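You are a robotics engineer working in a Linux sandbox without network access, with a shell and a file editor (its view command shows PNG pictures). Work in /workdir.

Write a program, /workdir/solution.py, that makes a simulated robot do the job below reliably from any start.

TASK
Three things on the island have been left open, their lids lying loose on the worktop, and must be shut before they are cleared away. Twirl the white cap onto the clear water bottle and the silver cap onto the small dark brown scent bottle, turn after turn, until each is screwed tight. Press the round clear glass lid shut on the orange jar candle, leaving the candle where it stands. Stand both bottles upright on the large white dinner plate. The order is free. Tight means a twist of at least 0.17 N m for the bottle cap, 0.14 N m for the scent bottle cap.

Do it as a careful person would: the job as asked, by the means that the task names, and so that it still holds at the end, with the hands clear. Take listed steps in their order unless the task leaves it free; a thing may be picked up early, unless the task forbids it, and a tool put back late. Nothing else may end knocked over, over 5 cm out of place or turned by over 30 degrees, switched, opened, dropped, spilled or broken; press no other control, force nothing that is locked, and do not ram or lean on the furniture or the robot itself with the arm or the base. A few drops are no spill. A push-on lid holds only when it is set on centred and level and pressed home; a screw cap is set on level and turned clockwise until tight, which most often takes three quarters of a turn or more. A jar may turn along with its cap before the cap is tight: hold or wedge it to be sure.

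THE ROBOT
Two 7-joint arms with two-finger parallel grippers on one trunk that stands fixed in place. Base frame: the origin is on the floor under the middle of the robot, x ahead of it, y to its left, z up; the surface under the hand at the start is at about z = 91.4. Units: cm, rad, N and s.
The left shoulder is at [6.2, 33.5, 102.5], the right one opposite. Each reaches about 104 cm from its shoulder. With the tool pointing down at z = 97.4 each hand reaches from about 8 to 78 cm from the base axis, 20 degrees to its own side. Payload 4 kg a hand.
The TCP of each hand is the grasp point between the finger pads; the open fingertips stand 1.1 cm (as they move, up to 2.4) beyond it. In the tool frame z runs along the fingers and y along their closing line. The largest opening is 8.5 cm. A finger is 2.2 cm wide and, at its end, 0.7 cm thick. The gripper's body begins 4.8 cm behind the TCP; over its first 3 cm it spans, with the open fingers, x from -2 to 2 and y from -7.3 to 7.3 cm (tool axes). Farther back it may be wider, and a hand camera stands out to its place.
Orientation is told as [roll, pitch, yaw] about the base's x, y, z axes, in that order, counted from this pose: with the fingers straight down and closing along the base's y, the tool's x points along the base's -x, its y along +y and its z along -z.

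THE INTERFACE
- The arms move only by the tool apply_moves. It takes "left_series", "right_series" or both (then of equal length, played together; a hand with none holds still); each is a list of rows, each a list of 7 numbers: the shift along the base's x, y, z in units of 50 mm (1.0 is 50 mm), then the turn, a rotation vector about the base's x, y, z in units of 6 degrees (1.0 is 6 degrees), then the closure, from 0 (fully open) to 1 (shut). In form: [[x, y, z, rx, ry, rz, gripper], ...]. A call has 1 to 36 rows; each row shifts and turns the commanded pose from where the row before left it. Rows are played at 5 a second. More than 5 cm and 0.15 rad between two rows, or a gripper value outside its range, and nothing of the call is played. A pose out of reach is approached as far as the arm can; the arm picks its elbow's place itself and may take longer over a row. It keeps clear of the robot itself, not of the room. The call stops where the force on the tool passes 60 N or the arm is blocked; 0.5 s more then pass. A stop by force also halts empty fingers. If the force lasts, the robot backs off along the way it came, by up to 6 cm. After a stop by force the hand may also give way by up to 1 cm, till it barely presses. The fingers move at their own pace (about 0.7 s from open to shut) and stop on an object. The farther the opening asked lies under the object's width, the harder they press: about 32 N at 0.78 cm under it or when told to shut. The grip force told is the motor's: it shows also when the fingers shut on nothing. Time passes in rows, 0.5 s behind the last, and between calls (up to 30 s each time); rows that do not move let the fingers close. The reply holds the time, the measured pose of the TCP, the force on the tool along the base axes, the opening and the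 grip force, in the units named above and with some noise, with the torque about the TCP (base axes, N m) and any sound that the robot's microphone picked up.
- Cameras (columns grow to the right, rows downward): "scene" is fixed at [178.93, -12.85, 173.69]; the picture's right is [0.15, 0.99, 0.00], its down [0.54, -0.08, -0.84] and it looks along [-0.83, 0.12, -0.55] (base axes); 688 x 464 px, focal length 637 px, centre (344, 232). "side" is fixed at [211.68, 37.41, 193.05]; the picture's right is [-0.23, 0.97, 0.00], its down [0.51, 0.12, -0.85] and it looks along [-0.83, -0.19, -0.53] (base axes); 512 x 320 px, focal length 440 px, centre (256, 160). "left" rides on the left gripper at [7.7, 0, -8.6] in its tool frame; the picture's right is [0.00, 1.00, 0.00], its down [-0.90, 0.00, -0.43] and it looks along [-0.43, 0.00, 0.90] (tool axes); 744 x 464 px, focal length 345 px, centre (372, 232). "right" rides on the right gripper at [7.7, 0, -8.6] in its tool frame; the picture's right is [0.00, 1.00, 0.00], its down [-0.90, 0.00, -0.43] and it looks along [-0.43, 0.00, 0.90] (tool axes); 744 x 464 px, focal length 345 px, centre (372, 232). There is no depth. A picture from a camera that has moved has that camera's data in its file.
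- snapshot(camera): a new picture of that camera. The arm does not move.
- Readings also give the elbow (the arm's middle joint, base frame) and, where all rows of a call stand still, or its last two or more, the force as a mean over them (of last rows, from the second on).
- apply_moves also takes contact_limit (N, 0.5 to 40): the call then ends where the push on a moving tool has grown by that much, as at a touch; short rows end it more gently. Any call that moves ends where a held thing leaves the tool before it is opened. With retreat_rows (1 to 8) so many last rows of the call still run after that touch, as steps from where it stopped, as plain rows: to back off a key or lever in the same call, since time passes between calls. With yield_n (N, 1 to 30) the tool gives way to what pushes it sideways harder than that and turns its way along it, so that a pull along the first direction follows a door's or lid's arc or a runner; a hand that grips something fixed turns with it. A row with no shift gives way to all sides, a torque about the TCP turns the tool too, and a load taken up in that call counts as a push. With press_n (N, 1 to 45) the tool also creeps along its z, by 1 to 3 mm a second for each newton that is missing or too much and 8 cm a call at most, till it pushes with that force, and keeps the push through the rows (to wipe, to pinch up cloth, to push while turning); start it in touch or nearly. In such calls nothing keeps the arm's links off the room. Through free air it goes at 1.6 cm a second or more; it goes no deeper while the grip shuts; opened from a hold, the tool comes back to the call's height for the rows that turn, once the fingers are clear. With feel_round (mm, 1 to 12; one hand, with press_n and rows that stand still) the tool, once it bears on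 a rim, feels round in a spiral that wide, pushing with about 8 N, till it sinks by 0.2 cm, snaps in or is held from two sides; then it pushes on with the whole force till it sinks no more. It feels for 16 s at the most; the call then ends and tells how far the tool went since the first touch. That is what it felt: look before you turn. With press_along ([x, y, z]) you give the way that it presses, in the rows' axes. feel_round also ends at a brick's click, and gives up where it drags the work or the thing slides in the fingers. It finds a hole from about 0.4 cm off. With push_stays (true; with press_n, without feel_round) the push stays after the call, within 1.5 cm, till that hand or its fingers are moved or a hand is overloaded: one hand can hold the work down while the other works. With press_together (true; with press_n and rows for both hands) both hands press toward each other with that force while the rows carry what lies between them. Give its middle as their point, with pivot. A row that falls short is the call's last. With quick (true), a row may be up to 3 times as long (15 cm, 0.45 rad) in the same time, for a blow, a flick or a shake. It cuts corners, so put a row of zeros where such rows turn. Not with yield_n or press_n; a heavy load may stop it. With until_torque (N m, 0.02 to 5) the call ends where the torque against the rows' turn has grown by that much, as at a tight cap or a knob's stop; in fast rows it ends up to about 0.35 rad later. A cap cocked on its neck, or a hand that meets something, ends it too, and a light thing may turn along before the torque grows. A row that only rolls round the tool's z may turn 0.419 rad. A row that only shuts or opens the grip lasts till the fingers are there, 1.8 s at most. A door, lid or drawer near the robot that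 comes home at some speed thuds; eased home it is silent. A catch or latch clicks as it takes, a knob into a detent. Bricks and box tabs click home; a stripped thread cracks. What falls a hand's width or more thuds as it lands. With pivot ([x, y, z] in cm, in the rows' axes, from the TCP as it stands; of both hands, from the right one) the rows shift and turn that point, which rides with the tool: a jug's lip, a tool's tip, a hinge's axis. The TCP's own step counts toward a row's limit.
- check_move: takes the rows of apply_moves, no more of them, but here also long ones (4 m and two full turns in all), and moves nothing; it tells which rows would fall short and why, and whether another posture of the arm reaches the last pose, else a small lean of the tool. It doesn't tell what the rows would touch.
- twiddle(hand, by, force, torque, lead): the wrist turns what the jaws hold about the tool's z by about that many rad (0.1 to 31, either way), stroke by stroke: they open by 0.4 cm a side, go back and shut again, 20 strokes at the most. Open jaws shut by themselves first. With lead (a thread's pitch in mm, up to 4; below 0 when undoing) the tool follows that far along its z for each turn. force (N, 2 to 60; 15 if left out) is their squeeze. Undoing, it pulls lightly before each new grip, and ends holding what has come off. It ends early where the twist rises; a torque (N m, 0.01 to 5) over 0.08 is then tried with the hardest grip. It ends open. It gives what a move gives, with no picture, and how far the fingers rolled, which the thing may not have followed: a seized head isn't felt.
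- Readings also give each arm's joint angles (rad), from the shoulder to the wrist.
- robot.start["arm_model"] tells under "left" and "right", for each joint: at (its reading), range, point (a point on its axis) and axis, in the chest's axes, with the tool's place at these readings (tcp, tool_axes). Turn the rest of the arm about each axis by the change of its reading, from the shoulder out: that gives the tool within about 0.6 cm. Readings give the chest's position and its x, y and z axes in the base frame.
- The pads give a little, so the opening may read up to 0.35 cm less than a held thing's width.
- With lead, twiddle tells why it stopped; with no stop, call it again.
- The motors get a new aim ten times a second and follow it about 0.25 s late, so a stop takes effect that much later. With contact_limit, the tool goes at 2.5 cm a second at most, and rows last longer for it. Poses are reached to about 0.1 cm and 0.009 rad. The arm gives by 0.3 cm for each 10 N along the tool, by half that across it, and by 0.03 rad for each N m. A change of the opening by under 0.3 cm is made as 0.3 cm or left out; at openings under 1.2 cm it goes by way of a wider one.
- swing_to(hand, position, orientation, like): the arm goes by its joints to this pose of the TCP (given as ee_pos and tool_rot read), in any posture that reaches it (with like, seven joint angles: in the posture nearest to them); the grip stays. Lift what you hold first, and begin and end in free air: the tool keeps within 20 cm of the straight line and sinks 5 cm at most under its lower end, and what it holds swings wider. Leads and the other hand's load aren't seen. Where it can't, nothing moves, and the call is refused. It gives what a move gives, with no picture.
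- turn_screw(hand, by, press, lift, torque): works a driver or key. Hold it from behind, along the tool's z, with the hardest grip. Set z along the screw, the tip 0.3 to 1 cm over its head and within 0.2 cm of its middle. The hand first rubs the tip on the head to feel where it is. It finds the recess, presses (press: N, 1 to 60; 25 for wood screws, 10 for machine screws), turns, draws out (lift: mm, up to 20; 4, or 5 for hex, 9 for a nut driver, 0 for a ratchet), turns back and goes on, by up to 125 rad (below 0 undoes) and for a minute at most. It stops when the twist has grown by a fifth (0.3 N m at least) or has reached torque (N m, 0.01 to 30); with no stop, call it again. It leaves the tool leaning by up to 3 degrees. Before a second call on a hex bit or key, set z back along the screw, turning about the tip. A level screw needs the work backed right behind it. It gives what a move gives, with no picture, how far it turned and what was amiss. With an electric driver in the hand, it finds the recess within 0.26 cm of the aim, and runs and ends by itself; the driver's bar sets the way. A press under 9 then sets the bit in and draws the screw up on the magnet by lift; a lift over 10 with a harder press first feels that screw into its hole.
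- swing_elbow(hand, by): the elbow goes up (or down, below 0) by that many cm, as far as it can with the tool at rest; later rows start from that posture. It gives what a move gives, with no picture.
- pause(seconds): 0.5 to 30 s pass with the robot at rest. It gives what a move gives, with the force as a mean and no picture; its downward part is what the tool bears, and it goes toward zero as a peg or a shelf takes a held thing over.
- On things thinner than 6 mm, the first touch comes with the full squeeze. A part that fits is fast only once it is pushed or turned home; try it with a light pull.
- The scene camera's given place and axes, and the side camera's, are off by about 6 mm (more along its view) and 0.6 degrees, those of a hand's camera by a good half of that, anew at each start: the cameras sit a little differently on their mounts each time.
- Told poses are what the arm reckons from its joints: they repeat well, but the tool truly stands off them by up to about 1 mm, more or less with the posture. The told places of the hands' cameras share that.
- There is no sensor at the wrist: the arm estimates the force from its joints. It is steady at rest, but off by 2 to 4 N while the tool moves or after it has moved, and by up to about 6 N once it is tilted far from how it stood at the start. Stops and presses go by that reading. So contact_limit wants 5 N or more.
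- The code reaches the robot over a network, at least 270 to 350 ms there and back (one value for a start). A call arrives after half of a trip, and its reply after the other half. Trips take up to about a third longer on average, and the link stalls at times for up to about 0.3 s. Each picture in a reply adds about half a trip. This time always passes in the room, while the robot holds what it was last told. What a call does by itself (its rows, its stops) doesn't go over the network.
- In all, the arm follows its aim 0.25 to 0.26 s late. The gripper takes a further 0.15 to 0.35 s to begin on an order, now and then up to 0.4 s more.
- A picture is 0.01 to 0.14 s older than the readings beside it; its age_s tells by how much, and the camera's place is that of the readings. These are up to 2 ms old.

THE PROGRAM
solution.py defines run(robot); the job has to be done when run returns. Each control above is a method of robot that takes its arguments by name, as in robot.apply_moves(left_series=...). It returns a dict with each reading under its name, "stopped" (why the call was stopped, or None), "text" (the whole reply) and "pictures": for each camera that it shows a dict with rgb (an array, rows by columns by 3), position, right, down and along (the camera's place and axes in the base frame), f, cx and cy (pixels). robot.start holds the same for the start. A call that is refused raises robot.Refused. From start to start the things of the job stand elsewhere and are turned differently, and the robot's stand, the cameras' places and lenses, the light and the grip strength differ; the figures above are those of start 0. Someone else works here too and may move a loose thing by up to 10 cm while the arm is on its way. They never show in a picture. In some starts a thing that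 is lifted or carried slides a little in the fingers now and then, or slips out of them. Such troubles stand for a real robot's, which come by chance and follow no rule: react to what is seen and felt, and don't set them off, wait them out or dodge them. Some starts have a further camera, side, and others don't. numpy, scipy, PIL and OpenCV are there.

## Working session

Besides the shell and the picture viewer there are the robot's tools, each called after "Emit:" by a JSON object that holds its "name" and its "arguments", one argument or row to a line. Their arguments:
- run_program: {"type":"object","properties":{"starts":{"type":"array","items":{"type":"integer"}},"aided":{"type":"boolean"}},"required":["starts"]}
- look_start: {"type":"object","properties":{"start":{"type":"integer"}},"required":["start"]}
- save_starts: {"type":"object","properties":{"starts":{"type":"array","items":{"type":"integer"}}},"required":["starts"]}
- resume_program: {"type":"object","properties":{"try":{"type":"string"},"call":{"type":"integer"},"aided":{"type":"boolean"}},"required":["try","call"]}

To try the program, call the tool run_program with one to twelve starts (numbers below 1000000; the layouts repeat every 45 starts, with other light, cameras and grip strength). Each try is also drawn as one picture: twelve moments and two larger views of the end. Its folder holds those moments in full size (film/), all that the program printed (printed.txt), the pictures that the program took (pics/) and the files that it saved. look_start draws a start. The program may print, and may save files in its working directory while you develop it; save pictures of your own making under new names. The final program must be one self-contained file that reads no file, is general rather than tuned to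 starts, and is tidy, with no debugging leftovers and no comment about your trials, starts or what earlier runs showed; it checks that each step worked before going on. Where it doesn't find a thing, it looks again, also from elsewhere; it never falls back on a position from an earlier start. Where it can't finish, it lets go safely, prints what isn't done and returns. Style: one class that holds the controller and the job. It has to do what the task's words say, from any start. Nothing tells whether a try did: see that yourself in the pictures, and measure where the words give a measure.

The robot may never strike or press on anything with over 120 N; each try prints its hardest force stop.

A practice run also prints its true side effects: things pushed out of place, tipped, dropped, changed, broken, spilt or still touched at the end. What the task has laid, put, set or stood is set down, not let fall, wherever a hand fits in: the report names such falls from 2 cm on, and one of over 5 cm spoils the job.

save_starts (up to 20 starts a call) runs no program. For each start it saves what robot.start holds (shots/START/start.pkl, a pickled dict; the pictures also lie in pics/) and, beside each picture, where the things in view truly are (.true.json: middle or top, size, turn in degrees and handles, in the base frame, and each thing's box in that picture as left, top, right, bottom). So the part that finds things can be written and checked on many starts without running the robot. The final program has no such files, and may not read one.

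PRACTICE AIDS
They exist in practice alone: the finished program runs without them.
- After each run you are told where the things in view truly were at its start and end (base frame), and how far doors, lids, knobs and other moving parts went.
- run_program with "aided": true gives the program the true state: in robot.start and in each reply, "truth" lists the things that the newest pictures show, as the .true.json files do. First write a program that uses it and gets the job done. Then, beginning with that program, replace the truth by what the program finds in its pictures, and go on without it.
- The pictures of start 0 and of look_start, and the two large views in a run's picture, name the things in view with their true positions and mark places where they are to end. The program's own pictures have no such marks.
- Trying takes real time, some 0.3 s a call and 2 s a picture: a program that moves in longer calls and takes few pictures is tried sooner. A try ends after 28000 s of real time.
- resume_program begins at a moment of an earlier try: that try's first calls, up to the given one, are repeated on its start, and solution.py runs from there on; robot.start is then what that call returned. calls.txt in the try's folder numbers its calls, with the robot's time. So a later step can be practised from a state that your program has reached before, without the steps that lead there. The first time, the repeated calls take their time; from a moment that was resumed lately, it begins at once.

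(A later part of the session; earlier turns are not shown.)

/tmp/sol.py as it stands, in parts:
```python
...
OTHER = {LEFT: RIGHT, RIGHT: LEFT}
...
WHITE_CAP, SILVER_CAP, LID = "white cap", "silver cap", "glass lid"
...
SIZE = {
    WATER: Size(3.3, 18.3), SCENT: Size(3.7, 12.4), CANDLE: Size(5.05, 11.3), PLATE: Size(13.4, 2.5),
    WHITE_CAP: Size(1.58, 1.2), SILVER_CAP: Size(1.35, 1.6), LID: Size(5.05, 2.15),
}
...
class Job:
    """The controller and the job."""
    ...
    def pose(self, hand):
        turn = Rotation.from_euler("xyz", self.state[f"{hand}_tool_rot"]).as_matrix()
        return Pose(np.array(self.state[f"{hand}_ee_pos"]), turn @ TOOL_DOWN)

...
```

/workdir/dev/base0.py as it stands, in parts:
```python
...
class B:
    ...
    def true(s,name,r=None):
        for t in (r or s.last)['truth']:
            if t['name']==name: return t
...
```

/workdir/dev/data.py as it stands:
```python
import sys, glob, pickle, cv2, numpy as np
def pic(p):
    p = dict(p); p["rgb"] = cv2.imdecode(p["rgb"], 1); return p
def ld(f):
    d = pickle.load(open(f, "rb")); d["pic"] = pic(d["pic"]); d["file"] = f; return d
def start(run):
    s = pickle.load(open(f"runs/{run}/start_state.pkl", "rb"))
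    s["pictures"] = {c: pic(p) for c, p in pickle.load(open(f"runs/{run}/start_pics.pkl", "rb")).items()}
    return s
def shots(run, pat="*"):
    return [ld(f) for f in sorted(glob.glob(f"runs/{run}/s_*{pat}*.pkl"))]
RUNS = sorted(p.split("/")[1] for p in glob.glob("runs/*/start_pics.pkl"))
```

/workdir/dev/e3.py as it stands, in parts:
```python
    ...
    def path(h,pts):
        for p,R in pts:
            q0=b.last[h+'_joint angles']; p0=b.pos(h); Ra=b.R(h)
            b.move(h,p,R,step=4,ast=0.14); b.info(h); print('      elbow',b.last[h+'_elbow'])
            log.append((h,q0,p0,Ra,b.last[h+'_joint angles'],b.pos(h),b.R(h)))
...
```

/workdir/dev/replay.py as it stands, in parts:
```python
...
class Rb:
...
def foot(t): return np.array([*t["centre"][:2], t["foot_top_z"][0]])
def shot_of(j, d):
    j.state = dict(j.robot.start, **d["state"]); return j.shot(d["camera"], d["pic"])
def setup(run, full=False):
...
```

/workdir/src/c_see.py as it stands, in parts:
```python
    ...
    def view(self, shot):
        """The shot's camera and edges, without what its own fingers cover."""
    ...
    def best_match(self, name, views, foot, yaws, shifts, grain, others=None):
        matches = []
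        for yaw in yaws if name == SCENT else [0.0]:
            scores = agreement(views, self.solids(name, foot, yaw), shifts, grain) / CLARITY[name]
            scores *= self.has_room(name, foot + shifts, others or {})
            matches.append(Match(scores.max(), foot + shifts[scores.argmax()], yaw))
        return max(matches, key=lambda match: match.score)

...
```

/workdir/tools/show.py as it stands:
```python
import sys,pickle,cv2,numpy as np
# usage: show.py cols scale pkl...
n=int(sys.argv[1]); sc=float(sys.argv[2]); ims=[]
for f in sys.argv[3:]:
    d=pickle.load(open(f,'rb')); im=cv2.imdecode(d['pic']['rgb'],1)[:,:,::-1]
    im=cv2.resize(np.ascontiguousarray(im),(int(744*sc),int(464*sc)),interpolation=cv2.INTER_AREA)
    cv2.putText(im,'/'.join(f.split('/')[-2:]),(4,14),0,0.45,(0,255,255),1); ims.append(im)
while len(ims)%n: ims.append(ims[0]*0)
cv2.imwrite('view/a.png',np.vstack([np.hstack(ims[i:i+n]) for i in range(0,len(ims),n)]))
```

```bash
cd /workdir; sed -n 58,125p runs/014_start4/printed.txt | cut -c1-270; echo; echo ======; sed -n 12,94p runs/014_start8/printed.txt | cut -c1-270
```

```text
   saw silver cap [48.1, 20.1, 91.4] s=1.39 err=[-0.0, 0.1, 0.0]
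  #66 t=196 cap_bottle/take l  p=[48.05, 20.05, 94.12] w=4.52 gf=0 F=[-1.8, -0.7, 1.1] q=[0.3, 0.4, -0.0, 1.7, 0.0, 1.0, -0.4]  (4s)
  #67 t=197 take/settle l  p=[48.08, 20.14, 94.06] w=4.52 gf=0 F=[-0.4, 0.1, -0.2] q=[0.3, 0.4, -0.0, 1.7, 0.0, 1.0, -0.4]  (2s)
  #68 t=199 shut_on/set_jaws l  p=[48.08, 20.12, 94.08] w=2.67 gf=19 F=[-0.7, 0.1, 0.4] q=[0.3, 0.4, -0.0, 1.7, 0.0, 1.0, -0.4]  (3s)
  #69 t=204 cap_bottle/carry l  p=[37.71, 12.63, 109.25] w=2.67 gf=19 F=[-0.7, -1.1, -0.3] q=[0.4, 0.2, -0.2, 1.5, 0.0, 1.4, -0.0]  (15s)
   saw scent bottle [40.2, 11.3, 91.4] s=0.98 err=[-0.08, 0.14, 0.0] yaw err 4
  #71 t=207 set_cap_on/carry l  p=[40.25, 11.36, 106.98] w=2.67 gf=19 F=[-0.8, 0.5, 0.4] q=[0.4, 0.2, -0.2, 1.5, 0.0, 1.4, -0.0]  (5s)
  #72 t=209 set_cap_on/lower l {'contact_limit': 6.0} p=[40.23, 11.37, 106.47] w=2.67 gf=20 F=[-1.3, -1.1, 0.0] q=[0.4, 0.2, -0.2, 1.5, 0.0, 1.4, -0.0] stopped in row 6 (left hand): touch (5s)
  #73 t=213 cap_bottle/set_cap_on l {'press_n': 8, 'feel_round': 4} p=[40.26, 11.21, 105.42] w=2.67 gf=19 F=[-1.1, -0.9, -0.4] q=[0.4, 0.2, -0.2, 1.6, 0.0, 1.3, -0.0] the left tool went since the first touch: [0.01, -0.12, -1.04]; stopped in row 3 (left hand): it sank a
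  #74 t=244 cap_bottle/twirl l {'by': 12.0, 'torque': 0.29000000000000004, 'lead': 3.0} p=[40.24, 11.14, 105.13] w=4.07 gf=0 F=[-0.8, -0.7, -0.3] q=[0.1, 0.3, -0.7, 1.5, 0.2, 1.4, 0.8] fingers rolled: 4.782; strokes: 4; stopped: the twist at the wrist rose to the torque
  #75 t=246 shut_a_bottle/cap_bottle l  p=[40.33, 11.2, 109.12] w=4.07 gf=0 F=[-0.9, 0.3, -0.9] q=[0.1, 0.3, -0.7, 1.4, 0.2, 1.5, 0.8]  (5s)
  #76 t=247 fly/rise l  p=[40.24, 11.2, 124.42] w=4.07 gf=0 F=[0.5, -0.8, -0.5] q=[0.2, 0.3, -0.7, 0.9, 0.2, 2.0, 0.8]  (5s)
  #77 t=252 park/fly l  p=[29.09, 60.5, 128.34] w=4.07 gf=0 F=[-1.6, -0.6, -0.9] q=[-0.7, -0.0, 0.2, 1.1, -0.0, 1.8, -0.0]  (14s)
  #78 t=254 deliver/carry r  p=[42.83, 11.12, 103.74] w=3.44 gf=0 F=[-4.0, 2.4, 0.3] q=[0.6, 0.5, 0.1, 2.3, 0.8, -1.2, -0.3] stopped in row 6 (right hand): the held thing left the tool; the commanded pose is now the measured one (5s)
Setback: the right hand did not arrive: stopped in row 6 (right hand): the held thing left the tool; the commanded pose is now the measured one.
  #79 t=256 let_go/set_jaws r  p=[42.81, 11.13, 103.74] w=7.43 gf=0 F=[-4.0, 2.5, -0.3] q=[0.7, 0.5, 0.1, 2.3, 0.7, -1.2, -0.3]  (4s)
  #80 t=258 put_down/let_go r  p=[39.96, 3.61, 105.18] w=7.43 gf=0 F=[-1.7, 3.9, -1.8] q=[0.5, 0.4, 0.2, 2.5, 0.9, -1.3, -0.3]  (4s)
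  #81 t=261 clear_hands/rise r  p=[39.89, 3.68, 124.36] w=7.43 gf=0 F=[-0.9, 2.2, -1.0] q=[0.5, -0.1, 0.1, 2.1, 1.4, -0.8, -1.1]  (5s)
  #82 t=269 fly/swing r  p=[29.14, -60.58, 128.33] w=7.43 gf=0 F=[-0.1, 1.2, 0.0] q=[-0.9, -0.0, -0.0, 1.1, -0.0, 1.8, 0.0]  (10s)
  #83 t=273 fly/swing l  p=[42.0, 17.97, 134.01] w=4.07 gf=0 F=[-1.5, 0.8, -0.1] q=[0.3, -0.0, -0.2, 1.0, 0.1, 1.7, -0.2]  (4s)
  #84 t=275 survey/set_jaws l  p=[42.0, 18.02, 134.02] w=8.53 gf=0 F=[-1.5, 1.0, 0.0] q=[0.3, -0.0, -0.2, 1.0, 0.1, 1.7, -0.2]  (2s)
  #86 t=278 survey/fly l  p=[68.0, 12.05, 131.03] w=8.53 gf=0 F=[-2.9, 2.1, 1.9] q=[0.3, 0.3, -0.1, 0.9, 0.2, 1.1, -0.2]  (3s)
  #88 t=283 fly/swing l  p=[29.13, 60.62, 128.42] w=8.53 gf=0 F=[0.1, -0.2, 0.1] q=[-0.7, -0.0, 0.2, 1.1, 0.0, 1.8, -0.0]  (4s)
  #89 t=287 fly/swing r  p=[41.96, -17.98, 133.98] w=7.43 gf=0 F=[-1.2, 2.0, -0.1] q=[0.4, -0.0, -0.1, 1.1, 0.1, 1.7, -0.2]  (7s)
  #90 t=289 survey/set_jaws r  p=[41.98, -17.99, 133.96] w=8.53 gf=0 F=[-1.2, 1.9, -0.3] q=[0.4, -0.0, -0.1, 1.1, 0.1, 1.7, -0.2]  (3s)
  #92 t=293 survey/fly r  p=[68.04, -11.98, 131.2] w=8.53 gf=0 F=[-1.4, 1.6, -1.1] q=[0.4, 0.3, 0.1, 0.9, 0.1, 1.2, -0.1]  (4s)
   mounts {'left': [0.36, 0.03, -1.21, -0.04, 0.05, 0.12], 'right': [0.12, -0.04, -0.01, -0.1, -0.2, -0.17], 'scene': [0.12, -0.14, 0.21, -0.44, -0.86, -0.14]}
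   found dinner plate [78.8, 12.8, 91.4] s=1.06 err=[-0.2, -0.05, 0.0]
   found jar candle [94.4, -14.0, 91.4] s=1.05 err=[-0.25, 0.0, 0.0]
   found scent bottle [40.4, 12.7, 91.4] s=1.45 err=[-0.15, -0.1, 0.0] yaw err 4
   found water bottle [82.4, 10.3, 92.0] s=1.10 err=[-0.25, -0.1, 0.0]
   found glass lid [69.8, -20.0, 91.4] s=1.18 err=[-0.15, -0.05, 0.0]
   missing [] 11s
  #94 t=310 fly/swing r  p=[29.17, -60.61, 128.38] w=8.53 gf=0 F=[-0.2, 1.9, 1.2] q=[-0.7, -0.0, 0.2, 1.1, -0.0, 1.8, 0.0]  (22s)
  #95 t=322 fly/swing l  p=[41.15, 16.62, 124.41] w=8.53 gf=0 F=[1.0, 1.7, 1.0] q=[-0.3, 0.3, 0.0, 1.6, 2.0, -2.0, -1.1]  (14s)
  #96 t=323 take/set_jaws l  p=[41.15, 16.61, 124.42] w=7.41 gf=0 F=[0.7, 1.8, 1.1] q=[-0.3, 0.3, 0.0, 1.6, 2.0, -2.0, -1.1]  (1s)
  #99 t=327 move/take l  p=[41.1, 16.6, 98.26] w=7.41 gf=0 F=[0.9, 1.6, 1.3] q=[-0.3, 0.8, 0.0, 1.9, 2.1, -1.6, -0.4]  (6s)
   saw scent bottle [40.5, 12.8, 91.4] s=1.28 err=[0.0, 0.05, 0.0] yaw err 0
  #101 t=329 move/take l  p=[40.54, 12.84, 97.1] w=7.41 gf=0 F=[0.2, 2.3, 0.7] q=[-0.2, 0.8, -0.0, 1.9, 2.1, -1.6, -0.4]  (2s)
  #102 t=330 take/settle l  p=[40.51, 12.88, 96.89] w=7.41 gf=0 F=[0.3, 2.0, 0.2] q=[-0.2, 0.8, -0.0, 1.9, 2.1, -1.6, -0.4]  (2s)
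  #103 t=332 shut_on/set_jaws l  p=[40.5, 12.88, 96.9] w=4.44 gf=21 F=[0.6, 1.7, 0.6] q=[-0.2, 0.8, -0.0, 1.9, 2.1, -1.6, -0.4]  (3s)
  #104 t=336 deliver/carry l  p=[59.64, 12.99, 103.6] w=4.44 gf=21 F=[-0.9, 2.9, -0.3] q=[-0.2, 0.6, -0.0, 2.1, 1.2, -1.2, -0.4]  (11s)
  #107 t=340 deliver/carry l  p=[75.17, 13.55, 103.57] w=4.44 gf=21 F=[-2.6, 3.7, -2.5] q=[0.3, 0.6, 0.1, 2.0, 0.0, -0.8, -0.0]  (7s)
  #110 t=347 touch_down/lower l {'contact_limit': 6.0} p=[75.1, 13.55, 97.53] w=4.44 gf=21 F=[-2.3, 1.9, 0.9] q=[0.3, 0.8, 0.1, 2.0, 0.0, -1.0, -0.1] stopped in row 21 (left hand): touch (19s)
  #111 t=348 let_go/set_jaws l  p=[75.1, 13.55, 97.52] w=7.48 gf=0 F=[-2.2, 2.0, 1.4] q=[0.3, 0.8, 0.1, 2.0, 0.0, -1.0, -0.1]  (6s)
  #112 t=351 deliver/let_go l  p=[67.35, 15.74, 99.03] w=7.48 gf=0 F=[-2.0, 1.4, 0.7] q=[0.3, 0.7, 0.1, 2.2, 0.0, -1.1, -0.1]  (4s)
   saw scent bottle [75.2, 13.7, 92.0] s=1.06 err=[-0.01, 0.22, 0.0] yaw err 2
  #114 t=354 deliver/rise l  p=[67.36, 15.79, 124.35] w=7.48 gf=0 F=[-1.6, 3.9, -1.2] q=[0.3, 0.1, 0.1, 1.9, 0.0, -0.3, -0.0]  (3s)
  #115 t=361 fly/swing l  p=[29.14, 60.63, 128.41] w=7.48 gf=0 F=[-1.1, -1.2, -0.2] q=[-0.5, -0.0, 0.4, 1.1, 0.0, 1.8, 0.0]  (9s)
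  #116 t=366 inspect/fly r  p=[85.8, -15.9, 121.45] w=8.53 gf=0 F=[-1.7, 2.8, 0.2] q=[0.1, 0.7, -0.3, 0.6, 0.3, 0.9, -0.1]  (6s)
   saw jar candle [94.5, -14.1, 91.4] s=1.28 err=[-0.2, -0.1, 0.0]
  #118 t=369 inspect/fly r  p=[64.37, -21.03, 121.31] w=8.53 gf=0 F=[-0.4, 2.3, 0.2] q=[-0.1, 0.3, -0.4, 1.2, 0.2, 1.1, -0.1]  (3s)
   saw glass lid [69.8, -20.1, 91.4] s=1.13 err=[-0.2, -0.1, 0.0]
  #120 t=373 scoop_lid/fly r  p=[60.91, -21.83, 124.42] w=8.53 gf=0 F=[-0.3, 2.5, -0.6] q=[-0.1, -0.0, -0.3, 1.7, -0.0, 0.5, -1.5]  (6s)
  #121 t=375 scoop_lid/set_jaws r  p=[60.9, -21.82, 124.43] w=3.16 gf=0 F=[-0.2, 2.3, -0.4] q=[-0.1, -0.0, -0.3, 1.7, -0.0, 0.5, -1.5]  (2s)
  #124 t=379 set_lid_on/scoop_lid r  p=[60.85, -21.93, 98.08] w=3.16 gf=0 F=[-2.0, 3.2, -0.3] q=[0.3, 0.3, 0.1, 2.3, 0.1, -0.5, -1.7]  (4s)
   saw glass lid [69.9, -20.1, 91.4] s=1.16 err=[-0.1, -0.1, 0.0]
  #126 t=381 set_lid_on/scoop_lid r  p=[62.49, -21.58, 94.94] w=3.16 gf=0 F=[-1.9, 2.3, -0.9] q=[0.3, 0.5, 0.1, 2.3, 0.1, -0.6, -1.7]  (2s)
  #127 t=382 scoop_lid/settle r  p=[62.52, -21.63, 94.78] w=3.16 gf=0 F=[-1.5, 1.7, 1.2] q=[0.3, 0.5, 0.1, 2.3, 0.1, -0.6, -1.7]  (2s)
  #128 t=386 set_lid_on/scoop_lid r  p=[65.47, -21.07, 95.81] w=3.16 gf=0 F=[-1.6, 2.7, -1.7] q=[0.3, 0.6, 0.2, 2.3, 0.1, -1.1, -1.7]  (6s)
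  #129 t=388 scoop_lid/set_jaws r  p=[65.51, -20.96, 95.82] w=1.04 gf=22 F=[-1.4, 2.6, 0.3] q=[0.3, 0.6, 0.2, 2.3, 0.1, -1.1, -1.7]  (3s)
  #130 t=391 set_lid_on/carry r  p=[64.74, -21.08, 99.69] w=1.04 gf=22 F=[-2.8, 1.4, -1.7] q=[0.3, 0.8, 0.1, 2.4, -0.0, -1.6, -1.7]  (5s)
  #131 t=396 set_lid_on/carry r  p=[88.0, -15.4, 106.88] w=1.04 gf=21 F=[-2.3, 3.3, -2.0] q=[0.3, 0.9, 0.1, 1.6, 0.0, -0.8, -1.6]  (11s)
   saw jar candle [95.3, -13.6, 91.4] s=0.84 err=[0.6, 0.4, 0.0]
  #135 t=400 set_lid_on/settle r  p=[88.75, -14.95, 105.02] w=1.04 gf=22 F=[-2.9, 2.2, -2.1] q=[0.3, 0.9, 0.1, 1.5, -0.0, -0.9, -1.6]  (4s)
  #136 t=402 set_lid_on/lower r {'contact_limit': 6.0} p=[88.76, -14.97, 104.5] w=1.04 gf=21 F=[-2.3, 1.7, 1.3] q=[0.3, 0.9, 0.1, 1.5, -0.0, -0.9, -1.6] stopped in row 7 (right hand): touch (4s)
  #137 t=404 _run_code/set_lid_on r  p=[88.74, -14.98, 104.84] w=1.64 gf=0 F=[-2.7, 1.6, 0.8] q=[0.3, 0.9, 0.1, 1.5, -0.0, -0.9, -1.6]  (4s)
  #138 t=407 _run_code/set_lid_on r  p=[85.87, -15.63, 104.76] w=1.68 gf=0 F=[-2.5, 2.6, -1.2] q=[0.3, 0.9, 0.1, 1.6, -0.0, -0.9, -1.6]  (5s)

======
   found white cap [36.7, -30.0, 91.4] s=1.28 err=[-0.15, 0.05, 0.0]
   found silver cap [36.6, 10.0, 91.4] s=1.29 err=[-0.25, -0.05, 0.0]
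   missing [] 17s
  #10 t=44 take/fly r  p=[38.71, -13.09, 124.46] w=8.51 gf=0 F=[0.4, 0.5, 1.4] q=[0.8, 0.2, 0.3, 1.0, -0.1, 2.0, -1.7]  (24s)
  #11 t=45 take/set_jaws r  p=[38.75, -13.13, 124.43] w=7.40 gf=0 F=[-0.2, 0.0, 1.7] q=[0.8, 0.2, 0.3, 1.0, -0.1, 2.0, -1.7]  (2s)
  #14 t=48 move/take r  p=[38.77, -12.98, 107.03] w=7.40 gf=0 F=[0.1, 0.8, 2.2] q=[0.8, 0.2, 0.3, 1.6, -0.0, 1.4, -1.7]  (3s)
   saw scent bottle [38.9, -13.0, 91.4] s=1.23 err=[0.0, 0.0, 0.0] yaw err -0
  #16 t=51 move/take r  p=[38.88, -13.02, 100.24] w=7.40 gf=0 F=[0.5, 1.1, 2.9] q=[0.8, 0.2, 0.3, 1.8, -0.1, 1.2, -1.7]  (3s)
  #17 t=52 take/settle r  p=[38.91, -12.98, 100.15] w=7.40 gf=0 F=[0.6, 0.7, 2.3] q=[0.8, 0.2, 0.3, 1.8, -0.1, 1.2, -1.7]  (2s)
  #18 t=53 shut_on/set_jaws r  p=[38.88, -12.99, 100.15] w=4.45 gf=38 F=[-0.7, 0.0, 2.5] q=[0.8, 0.2, 0.3, 1.8, -0.1, 1.2, -1.7]  (3s)
  #19 t=57 deliver/carry r  p=[38.83, -13.03, 102.61] w=4.45 gf=37 F=[-0.7, 0.5, -0.1] q=[0.7, 0.2, 0.2, 1.7, -0.0, 1.2, -0.6]  (9s)
  #22 t=61 touch_down/lower r {'contact_limit': 6.0} p=[38.78, -13.06, 100.17] w=4.45 gf=37 F=[1.2, 0.5, 1.6] q=[0.7, 0.2, 0.2, 1.8, -0.0, 1.2, -0.6] stopped in row 9 (right hand): touch (7s)
  #23 t=62 let_go/set_jaws r  p=[38.79, -13.07, 100.18] w=7.40 gf=0 F=[1.2, 0.5, 4.1] q=[0.7, 0.2, 0.2, 1.8, -0.0, 1.2, -0.6]  (3s)
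  #24 t=64 deliver/let_go r  p=[38.8, -13.01, 107.25] w=7.40 gf=0 F=[1.1, 0.3, 3.0] q=[0.7, 0.2, 0.2, 1.6, -0.0, 1.4, -0.6]  (3s)
   saw scent bottle [38.7, -13.0, 91.4] s=1.09 err=[-0.19, 0.15, -0.05] yaw err -4
  #26 t=66 deliver/rise r  p=[38.79, -12.97, 124.3] w=7.40 gf=0 F=[0.5, 0.0, 1.3] q=[0.7, 0.2, 0.2, 1.0, -0.0, 2.0, -0.6]  (3s)
  #27 t=80 fly/swing r  p=[37.71, -20.93, 124.42] w=7.40 gf=0 F=[-1.5, -0.7, 2.6] q=[-0.6, 0.1, 0.0, 1.9, 2.0, -1.9, -1.0]  (17s)
  #28 t=82 take/set_jaws r  p=[37.71, -20.91, 124.42] w=8.51 gf=0 F=[-1.6, -0.7, 2.5] q=[-0.6, 0.1, 0.0, 1.9, 2.0, -1.9, -1.0]  (3s)
  #31 t=85 cap_bottle/take r  p=[37.7, -20.87, 98.31] w=8.51 gf=0 F=[-1.3, -0.3, 4.7] q=[-0.6, 0.7, 0.0, 2.2, 2.0, -1.5, -0.2]  (4s)
   saw scent bottle [38.7, -12.8, 91.4] s=0.97 err=[-0.19, 0.35, -0.05] yaw err 6
  #33 t=88 cap_bottle/take r  p=[38.72, -12.78, 96.97] w=8.51 gf=0 F=[-2.3, -2.2, 2.9] q=[-0.4, 0.7, -0.1, 2.1, 2.0, -1.4, -0.3]  (5s)
  #34 t=90 take/settle r  p=[38.7, -12.82, 96.86] w=8.51 gf=0 F=[-3.0, -1.9, 3.9] q=[-0.4, 0.8, -0.1, 2.2, 2.0, -1.4, -0.2]  (3s)
  #35 t=91 shut_on/set_jaws r  p=[38.73, -12.83, 96.87] w=7.13 gf=36 F=[-2.2, -1.9, 4.7] q=[-0.4, 0.8, -0.1, 2.2, 2.0, -1.4, -0.2]  (3s)
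  #36 t=95 fly/swing l  p=[36.51, 9.88, 124.44] w=8.51 gf=0 F=[0.8, 1.7, 0.9] q=[0.6, 0.2, -0.0, 1.0, 0.0, 2.0, -0.0]  (10s)
  #37 t=97 take/set_jaws l  p=[36.54, 9.9, 124.42] w=4.52 gf=0 F=[0.8, 2.0, 0.8] q=[0.6, 0.2, -0.0, 1.0, 0.0, 2.0, -0.0]  (4s)
  #40 t=100 cap_bottle/take l  p=[36.55, 10.02, 97.46] w=4.52 gf=0 F=[0.4, 0.8, 0.9] q=[0.6, 0.3, -0.0, 1.8, 0.0, 1.1, 0.0]  (5s)
   saw silver cap [36.8, 10.0, 91.4] s=1.44 err=[0.0, 0.0, 0.0]
  #42 t=103 cap_bottle/take l  p=[36.78, 10.05, 94.14] w=4.52 gf=0 F=[-0.1, 1.1, 2.5] q=[0.6, 0.3, -0.0, 1.9, 0.0, 1.0, -0.0]  (4s)
  #43 t=104 take/settle l  p=[36.85, 9.92, 93.95] w=4.52 gf=0 F=[0.0, 0.3, 1.0] q=[0.6, 0.3, -0.1, 1.9, 0.0, 1.0, -0.0]  (2s)
  #44 t=105 shut_on/set_jaws l  p=[36.81, 9.9, 93.93] w=2.68 gf=31 F=[0.4, 1.8, 1.1] q=[0.6, 0.3, -0.1, 1.9, 0.0, 1.0, -0.0]  (5s)
  #45 t=109 cap_bottle/carry l  p=[36.99, -10.33, 109.3] w=2.68 gf=31 F=[0.3, 1.8, 0.1] q=[0.9, 0.6, -0.1, 1.0, 0.1, 1.6, -0.0]  (12s)
   saw scent bottle [38.8, -13.0, 91.4] s=1.07 err=[0.09, 0.13, -0.05] yaw err -1
  #47 t=112 set_cap_on/carry l  p=[38.91, -12.98, 106.85] w=2.68 gf=31 F=[1.0, 0.3, 2.0] q=[0.9, 0.6, -0.1, 0.9, 0.1, 1.6, -0.0]  (5s)
  #48 t=113 set_cap_on/settle l  p=[38.79, -13.02, 106.87] w=2.68 gf=32 F=[2.2, 0.0, 0.7] q=[0.9, 0.6, -0.1, 0.9, 0.1, 1.6, -0.0]  (2s)
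  #49 t=116 set_cap_on/lower l {'contact_limit': 6.0} p=[38.77, -13.08, 105.26] w=2.68 gf=32 F=[0.3, 0.2, 1.4] q=[0.9, 0.6, -0.1, 0.9, 0.1, 1.6, -0.0] stopped in row 11 (left hand): touch (9s)
  #50 t=146 cap_bottle/twirl l {'by': 12.0, 'torque': 0.29000000000000004, 'lead': 3.0} p=[38.74, -12.99, 105.01] w=4.09 gf=0 F=[0.2, 0.3, 1.1] q=[0.8, 0.7, -0.3, 0.9, 0.2, 1.6, 0.6] fingers rolled: 4.712; strokes: 4; stopped: the twist at the wrist rose to the torque a
  #51 t=147 shut_a_bottle/cap_bottle l  p=[38.75, -12.95, 108.93] w=4.03 gf=0 F=[0.1, 0.7, -0.6] q=[0.8, 0.7, -0.3, 0.8, 0.2, 1.7, 0.6]  (4s)
  #52 t=149 fly/rise l  p=[38.7, -13.03, 124.49] w=4.03 gf=0 F=[1.6, -0.2, -0.6] q=[0.8, 0.4, -0.3, 0.7, 0.2, 1.6, 0.6]  (4s)
  #53 t=154 fly/swing l  p=[29.09, 60.59, 128.44] w=4.09 gf=0 F=[1.5, 0.7, 1.1] q=[-0.7, -0.0, 0.2, 1.1, -0.0, 1.8, 0.0]  (14s)
  #54 t=155 let_go/set_jaws r  p=[38.7, -12.79, 96.87] w=8.51 gf=0 F=[-1.8, -1.1, 3.6] q=[-0.4, 0.8, -0.1, 2.2, 2.0, -1.4, -0.2]  (3s)
  #55 t=158 cap_bottle/let_go r  p=[39.08, -20.81, 98.36] w=8.51 gf=0 F=[-1.3, -1.2, 3.1] q=[-0.5, 0.7, -0.0, 2.0, 2.1, -1.5, -0.3]  (3s)
  #56 t=160 cap_bottle/rise r  p=[39.1, -20.73, 124.37] w=8.51 gf=0 F=[-2.1, 0.5, 4.2] q=[-0.5, 0.3, -0.1, 1.7, 2.0, -1.9, -1.0]  (3s)
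  #57 t=172 fly/swing r  p=[29.17, -60.55, 128.44] w=8.51 gf=0 F=[0.6, 1.1, 0.8] q=[-0.8, -0.0, 0.1, 1.1, 0.0, 1.8, 0.0]  (13s)
  #58 t=184 fly/swing l  p=[38.19, -4.69, 124.38] w=4.09 gf=0 F=[0.8, -0.1, -0.4] q=[0.2, 0.1, -0.1, 2.0, 1.6, -1.2, -1.1]  (14s)
  #59 t=185 take/set_jaws l  p=[38.18, -4.69, 124.4] w=8.48 gf=0 F=[0.8, -0.1, -0.4] q=[0.2, 0.1, -0.1, 2.0, 1.6, -1.2, -1.1]  (2s)
  #62 t=189 move/take l  p=[38.27, -4.78, 98.33] w=8.48 gf=0 F=[0.3, -0.1, 0.6] q=[0.2, 0.7, -0.0, 2.3, 1.3, -1.3, -0.2]  (3s)
   saw scent bottle [38.8, -13.2, 91.4] s=1.07 err=[0.06, -0.11, -0.05] yaw err 1
  #64 t=192 move/take l  p=[38.76, -13.25, 96.99] w=8.48 gf=0 F=[0.0, 1.0, -1.0] q=[0.4, 0.8, -0.1, 2.1, 1.2, -1.2, -0.2]  (3s)
  #65 t=193 take/settle l  p=[38.8, -13.22, 96.9] w=8.48 gf=0 F=[-0.1, 0.5, -0.9] q=[0.4, 0.8, -0.1, 2.1, 1.2, -1.2, -0.2]  (1s)
  #66 t=194 shut_on/set_jaws l  p=[38.81, -13.2, 96.9] w=7.16 gf=37 F=[-0.1, 0.5, 1.0] q=[0.4, 0.8, -0.1, 2.1, 1.2, -1.2, -0.2]  (4s)
  #67 t=196 deliver/carry l  p=[38.8, -12.97, 105.45] w=6.08 gf=0 F=[0.7, -0.4, 0.2] q=[0.4, 0.5, -0.1, 2.1, 1.3, -1.1, -0.5] stopped in row 5 (left hand): the held thing left the tool; the commanded pose is now the measured one (4s)
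Setback: the left hand did not arrive: stopped in row 5 (left hand): the held thing left the tool; the commanded pose is now the measured one.
  #68 t=198 let_go/set_jaws l  p=[38.8, -12.97, 105.45] w=8.48 gf=0 F=[0.2, -0.3, -0.5] q=[0.4, 0.5, -0.1, 2.1, 1.3, -1.1, -0.5]  (2s)
  #69 t=200 put_down/let_go l  p=[38.71, -4.92, 106.96] w=8.48 gf=0 F=[0.2, -2.3, -1.7] q=[0.2, 0.4, -0.1, 2.2, 1.5, -1.3, -0.5]  (4s)
  #70 t=202 clear_hands/rise l  p=[38.69, -4.98, 124.31] w=8.48 gf=0 F=[-0.1, -0.2, 1.6] q=[0.2, 0.1, -0.1, 1.9, 1.7, -1.3, -1.2]  (3s)
  #71 t=212 fly/swing l  p=[41.98, 17.93, 133.95] w=8.48 gf=0 F=[0.4, 1.3, 1.0] q=[0.4, -0.0, -0.1, 1.0, 0.1, 1.7, -0.2]  (14s)
  #73 t=215 survey/fly l  p=[68.0, 12.03, 131.13] w=8.48 gf=0 F=[0.5, 1.2, 0.0] q=[0.4, 0.3, 0.0, 0.9, 0.1, 1.1, -0.1]  (4s)
  #75 t=220 fly/swing l  p=[29.17, 60.6, 128.4] w=8.48 gf=0 F=[0.7, 0.4, 1.2] q=[-0.7, -0.0, 0.2, 1.1, -0.0, 1.8, 0.0]  (10s)
  #76 t=224 fly/swing r  p=[42.03, -17.99, 134.0] w=8.51 gf=0 F=[-0.3, -1.8, 2.4] q=[0.3, -0.0, -0.2, 1.0, 0.1, 1.7, -0.2]  (6s)
  #78 t=227 survey/fly r  p=[68.08, -11.92, 130.89] w=8.51 gf=0 F=[-0.5, -0.7, 2.7] q=[0.3, 0.4, -0.2, 0.9, 0.2, 1.2, -0.2]  (3s)
   mounts {'left': [-0.35, 0.25, 0.36, -0.16, -0.07, -0.1], 'right': [-0.12, -0.16, -0.12, -0.31, -0.02, 0.07], 'scene': [0.51, 0.1, 0.52, 0.38, -0.12, 0.04]}
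   found dinner plate [84.8, 24.2, 91.4] s=1.33 err=[-0.15, 0.0, 0.0]
   found jar candle [54.4, -6.8, 91.4] s=1.18 err=[-0.05, 0.05, 0.0]
   found scent bottle [39.2, -12.8, 91.4] s=1.32 err=[-0.05, 0.0, 0.0] yaw err -1
   found water bottle [56.6, -38.4, 91.4] s=1.10 err=[-0.15, -0.05, 0.0]
   found glass lid [74.8, -29.9, 91.4] s=1.17 err=[-0.2, 0.1, 0.0]
   found white cap [36.7, -30.0, 91.4] s=1.12 err=[-0.1, 0.05, 0.0]
   missing [] 12s
  #80 t=245 fly/swing r  p=[29.08, -60.59, 128.43] w=8.51 gf=0 F=[2.0, 0.2, 1.0] q=[-0.7, -0.0, 0.2, 1.1, 0.0, 1.8, 0.0]  (25s)
  #81 t=257 fly/swing l  p=[39.44, -4.8, 124.38] w=8.48 gf=0 F=[0.3, -0.7, 0.3] q=[0.2, 0.2, -0.1, 1.9, 1.7, -1.3, -1.2]  (16s)
  #84 t=260 move/take l  p=[39.3, -4.83, 98.41] w=8.48 gf=0 F=[0.9, -0.1, 0.6] q=[0.2, 0.7, -0.0, 2.2, 1.4, -1.3, -0.3]  (3s)
   saw scent bottle [39.3, -12.8, 91.4] s=1.23 err=[0.05, -0.05, 0.0] yaw err -1
  #86 t=263 move/take l  p=[39.29, -12.81, 96.98] w=8.48 gf=0 F=[0.8, 0.9, 0.8] q=[0.4, 0.8, -0.1, 2.1, 1.3, -1.2, -0.3]  (3s)
  #87 t=265 shut_on/set_jaws l  p=[39.26, -12.81, 97.08] w=7.16 gf=38 F=[-0.9, 0.4, 0.7] q=[0.4, 0.8, -0.1, 2.1, 1.3, -1.2, -0.3]  (3s)
  #88 t=271 deliver/carry l  p=[71.59, 10.46, 113.77] w=7.16 gf=38 F=[-0.1, -0.1, -0.7] q=[0.2, 0.4, 0.1, 1.9, 0.9, -0.7, -0.7]  (17s)
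  #91 t=276 deliver/carry l  p=[88.42, 22.74, 113.99] w=7.13 gf=37 F=[0.7, 0.4, -0.5] q=[0.3, 0.7, 0.4, 1.5, 0.3, -0.4, -0.5]  (8s)
  #94 t=286 touch_down/lower l {'contact_limit': 6.0} p=[88.42, 22.78, 101.4] w=7.13 gf=38 F=[0.7, 0.8, 0.0] q=[0.4, 0.9, 0.5, 1.6, 0.2, -0.7, -0.5]  (19s)
  #95 t=289 touch_down/lower l {'contact_limit': 6.0} p=[88.38, 22.76, 98.48] w=7.13 gf=37 F=[1.0, 0.4, 3.2] q=[0.4, 0.9, 0.5, 1.6, 0.1, -0.7, -0.5] stopped in row 12 (left hand): touch (8s)
  #96 t=290 touch_down/lower l {'contact_limit': 6.0} p=[88.36, 22.76, 98.48] w=7.13 gf=37 F=[0.9, 0.5, 3.2] q=[0.4, 0.9, 0.5, 1.6, 0.1, -0.7, -0.5] stopped in row 4 (left hand): touch (4s)
  #97 t=292 let_go/set_jaws l  p=[88.36, 22.76, 98.48] w=8.51 gf=0 F=[0.6, 0.5, 2.9] q=[0.4, 0.9, 0.5, 1.6, 0.1, -0.7, -0.5]  (3s)
  #98 t=295 deliver/let_go l  p=[80.51, 23.86, 99.87] w=8.51 gf=0 F=[0.5, 0.1, 1.9] q=[0.4, 0.8, 0.5, 1.9, 0.1, -0.9, -0.4]  (4s)
   saw scent bottle [89.2, 22.7, 91.8] s=0.94 err=[0.73, -0.15, -0.18] yaw err -4
  #100 t=297 deliver/rise l  p=[80.45, 23.87, 124.42] w=8.51 gf=0 F=[-0.2, 1.4, 2.5] q=[0.3, 0.4, 0.3, 1.6, 0.5, -0.2, -0.5]  (3s)
```

```bash
cd /workdir; for r in runs/014_*; do python - "$r" <<'EOF'
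import sys,re
t=open(sys.argv[1]+'/printed.txt').read()
print(sys.argv[1], sum(int(x) for x in re.findall(r'\((\d+)s\)\n',t))/60)
EOF
done; python tools/show.py 3 0.8 runs/014_start8/s_134* runs/014_start8/s_146* runs/014_start8/s_046* runs/014_start3/s_043* runs/014_start4/s_029* runs/014_start4/s_070*; ls runs/014_start4 | grep confirm
```

```text
runs/014_start2 13.75
runs/014_start3 14.4
runs/014_start4 13.733333333333333
runs/014_start5 12.683333333333334
runs/014_start7 19.816666666666666
runs/014_start8 74.76666666666667
s_015_left_confirm.pkl
s_024_right_confirm.pkl
s_049_left_confirm.pkl
s_057_right_confirm.pkl
s_065_left_confirm.pkl
s_100_left_confirm.pkl
s_113_left_confirm.pkl
s_117_right_confirm.pkl
s_119_right_confirm.pkl
s_125_right_confirm.pkl
s_134_right_confirm.pkl
s_146_right_confirm.pkl
```

View /workdir/view/a.png

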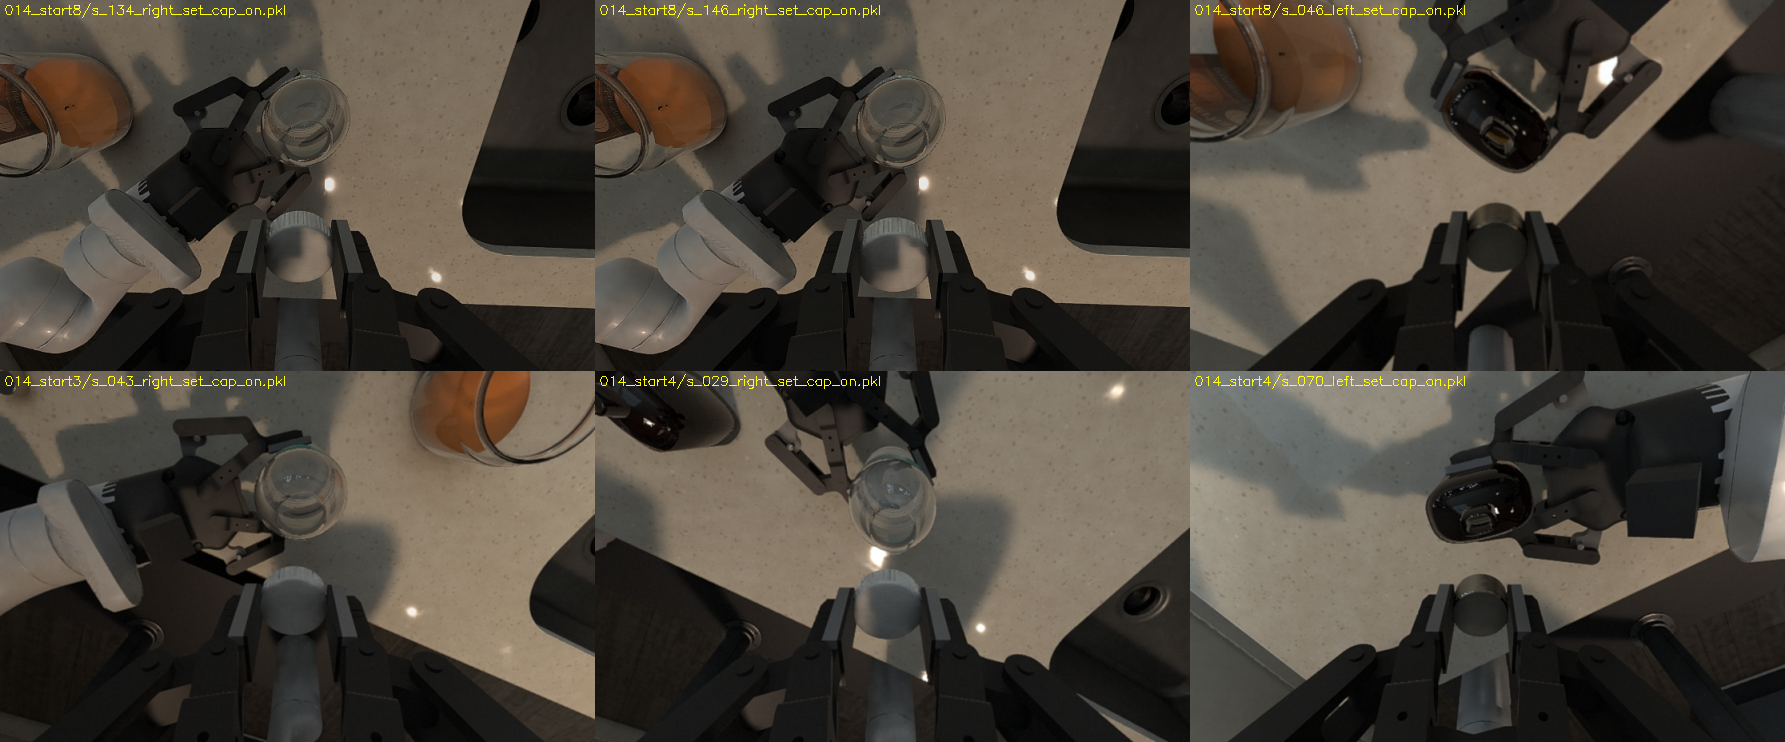

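```bash
cd /workdir; cat > dev/capz.py <<'EOF'
import sys; sys.path.insert(0, "dev")
from replay import *
for run in RUNS:
    D = [d for d in shots(run) if d["camera"] in OTHER and d["held"][d["camera"]] and d["held"][d["camera"]][0] in (WHITE_CAP, SILVER_CAP) and d["tag"] in ("set_cap_on", "note water bottle", "note scent bottle")]
    if not D: continue
    if "mount" in D[0]:
        j = Job(Rb(start(run))); j.mount = D[0]["mount"]
    else: j = setup(run)[0]
    for d in D:
        h = d["camera"]; n, w, off = d["held"][h]
        if n not in d["truth"]: continue
        v = j.view(shot_of(j, d)); P = j.pose(h); true = (foot(d["truth"][n]) - P.p) @ P.R
        true[2] = ((np.array(d["truth"][n]["centre"]) - P.p) @ P.R)[2] + SIZE[n].height / 2
        off = off * [1, 0, 1]
        out = []
        for xs in ([0], np.arange(-.6, .61, .05)):
            sh = np.array([(x, y, z) for x in xs for y in (-.1, 0, .1) for z in np.arange(-1.6, 1.01, .04)])
            m = j.best_match(n, [v], P.p + P.R @ off, [0], sh @ P.R.T, 0.03)
            out.append("s=%.2f err %s" % (m.score, ((m.foot - P.p) @ P.R - true).round(2)))
        print(run, n, "drift", (true - off).round(2), *out)
EOF
OMP_NUM_THREADS=1 python dev/capz.py
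```

```text
012_start1 white cap drift [-0.05  0.   -0.09] s=0.87 err [ 0.05 -0.1   0.09] s=0.88 err [-0.   -0.1   0.13]
012_start1 silver cap drift [ 0.03 -0.07 -0.  ] s=0.95 err [-0.03  0.07  0.08] s=1.02 err [ 0.17  0.07 -0.16]
012_start20 white cap drift [-0.04  0.02 -0.41] s=0.72 err [ 0.04  0.08 -0.11] s=1.12 err [-0.31  0.08  0.25]
012_start22 white cap drift [-0.03  0.02 -0.02] s=0.94 err [ 0.03 -0.02  0.02] s=1.01 err [-0.12 -0.02  0.18]
012_start22 white cap drift [ 0.06 -0.04 -0.02] s=1.03 err [-0.06 -0.06  0.1 ] s=1.05 err [-0.11 -0.06  0.14]
012_start22 silver cap drift [-0.04  0.02 -0.1 ] s=1.26 err [ 0.04 -0.02  0.22] s=1.27 err [-0.01 -0.02  0.3 ]
012_start41 white cap drift [ 0.06  0.06 -0.  ] s=0.74 err [-0.06 -0.16 -0.2 ] s=0.99 err [-0.26 -0.16  0.08]
012_start41 silver cap drift [-0.04 -0.04 -0.06] s=0.91 err [ 0.04 -0.06  0.06] s=0.95 err [-0.06 -0.06  0.18]
012_start6 white cap drift [-0.07  0.05 -0.06] s=0.91 err [0.07 0.05 0.1 ] s=0.98 err [-0.08  0.05  0.3 ]
012_start6 silver cap drift [-0.03 -0.03 -0.04] s=0.93 err [ 0.03  0.13 -0.08] s=1.10 err [-0.22  0.13  0.2 ]
012_start9 white cap drift [-0.03 -0.01 -0.03] s=0.68 err [ 0.03  0.01 -0.09] s=0.81 err [-0.22 -0.09  0.19]
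012_start9 silver cap drift [0.03 0.01 0.47] s=1.17 err [-0.03 -0.11 -0.07] s=1.32 err [-0.23 -0.11  0.21]
014_start2 white cap drift [ 0.1  -0.01 -0.11] s=1.00 err [-0.1   0.01  0.19] s=1.00 err [-0.1   0.01  0.19]
014_start2 white cap drift [ 0.13  0.03 -0.03] s=0.98 err [-0.13 -0.03  0.23] s=1.00 err [-0.03 -0.03  0.11]
014_start2 silver cap drift [-0.01 -0.02 -0.  ] s=0.91 err [ 0.01  0.12 -0.08] s=1.24 err [-0.29  0.12  0.28]
014_start3 white cap drift [-0.04  0.12  0.3 ] s=1.00 err [ 0.04 -0.02 -0.1 ] s=1.06 err [-0.06 -0.02  0.02]
014_start3 silver cap drift [ 0.14 -0.03 -0.09] s=1.26 err [-0.14 -0.07  0.01] s=1.27 err [-0.19 -0.07  0.05]
014_start4 white cap drift [0.22 0.03 0.03] s=0.93 err [-0.22 -0.13  0.01] s=0.95 err [-0.32 -0.13  0.13]
014_start4 silver cap drift [-0.01  0.02 -0.03] s=1.23 err [ 0.01 -0.12 -0.13] s=1.34 err [-0.19 -0.12  0.11]
014_start5 white cap drift [-0.07  0.04 -0.21] s=0.73 err [ 0.07 -0.04 -0.07] s=1.01 err [-0.18 -0.04  0.21]
014_start5 silver cap drift [ 0.04 -0.04 -0.06] s=1.09 err [-0.04  0.04 -0.06] s=1.17 err [-0.19  0.04  0.14]
014_start7 white cap drift [-0.16  0.03  0.08] s=0.98 err [ 0.16 -0.13 -0.  ] s=1.12 err [ 0.01 -0.13  0.2 ]
014_start7 white cap drift [-0.07  0.01 -0.64] s=1.03 err [ 0.07 -0.11  0.08] s=1.13 err [-0.08 -0.11  0.28]
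014_start7 silver cap drift [-0.02 -0.04 -0.04] s=1.10 err [0.02 0.14 0.04] s=1.31 err [-0.18  0.14  0.32]
014_start8 silver cap drift [-0.04 -0.08 -0.03] s=1.03 err [ 0.04 -0.02  0.03] s=1.24 err [-0.21 -0.02  0.31]
014_start8 white cap drift [ 0.09  0.02 -0.44] s=0.86 err [-0.09 -0.12 -0.08] s=1.01 err [-0.29 -0.12  0.12]
014_start8 white cap drift [ 0.03  0.04 -0.8 ] s=0.88 err [-0.03 -0.14 -0.08] s=0.98 err [-0.18 -0.14  0.08]
014_start8 white cap drift [ 0.13 -0.03 -0.86] s=1.00 err [-0.13 -0.07 -0.02] s=1.04 err [-0.23 -0.07  0.1 ]
014_start8 white cap drift [ 0.06  0.   -0.98] s=0.90 err [-0.06 -0.1  -0.06] s=0.96 err [-0.21 -0.1   0.1 ]
```

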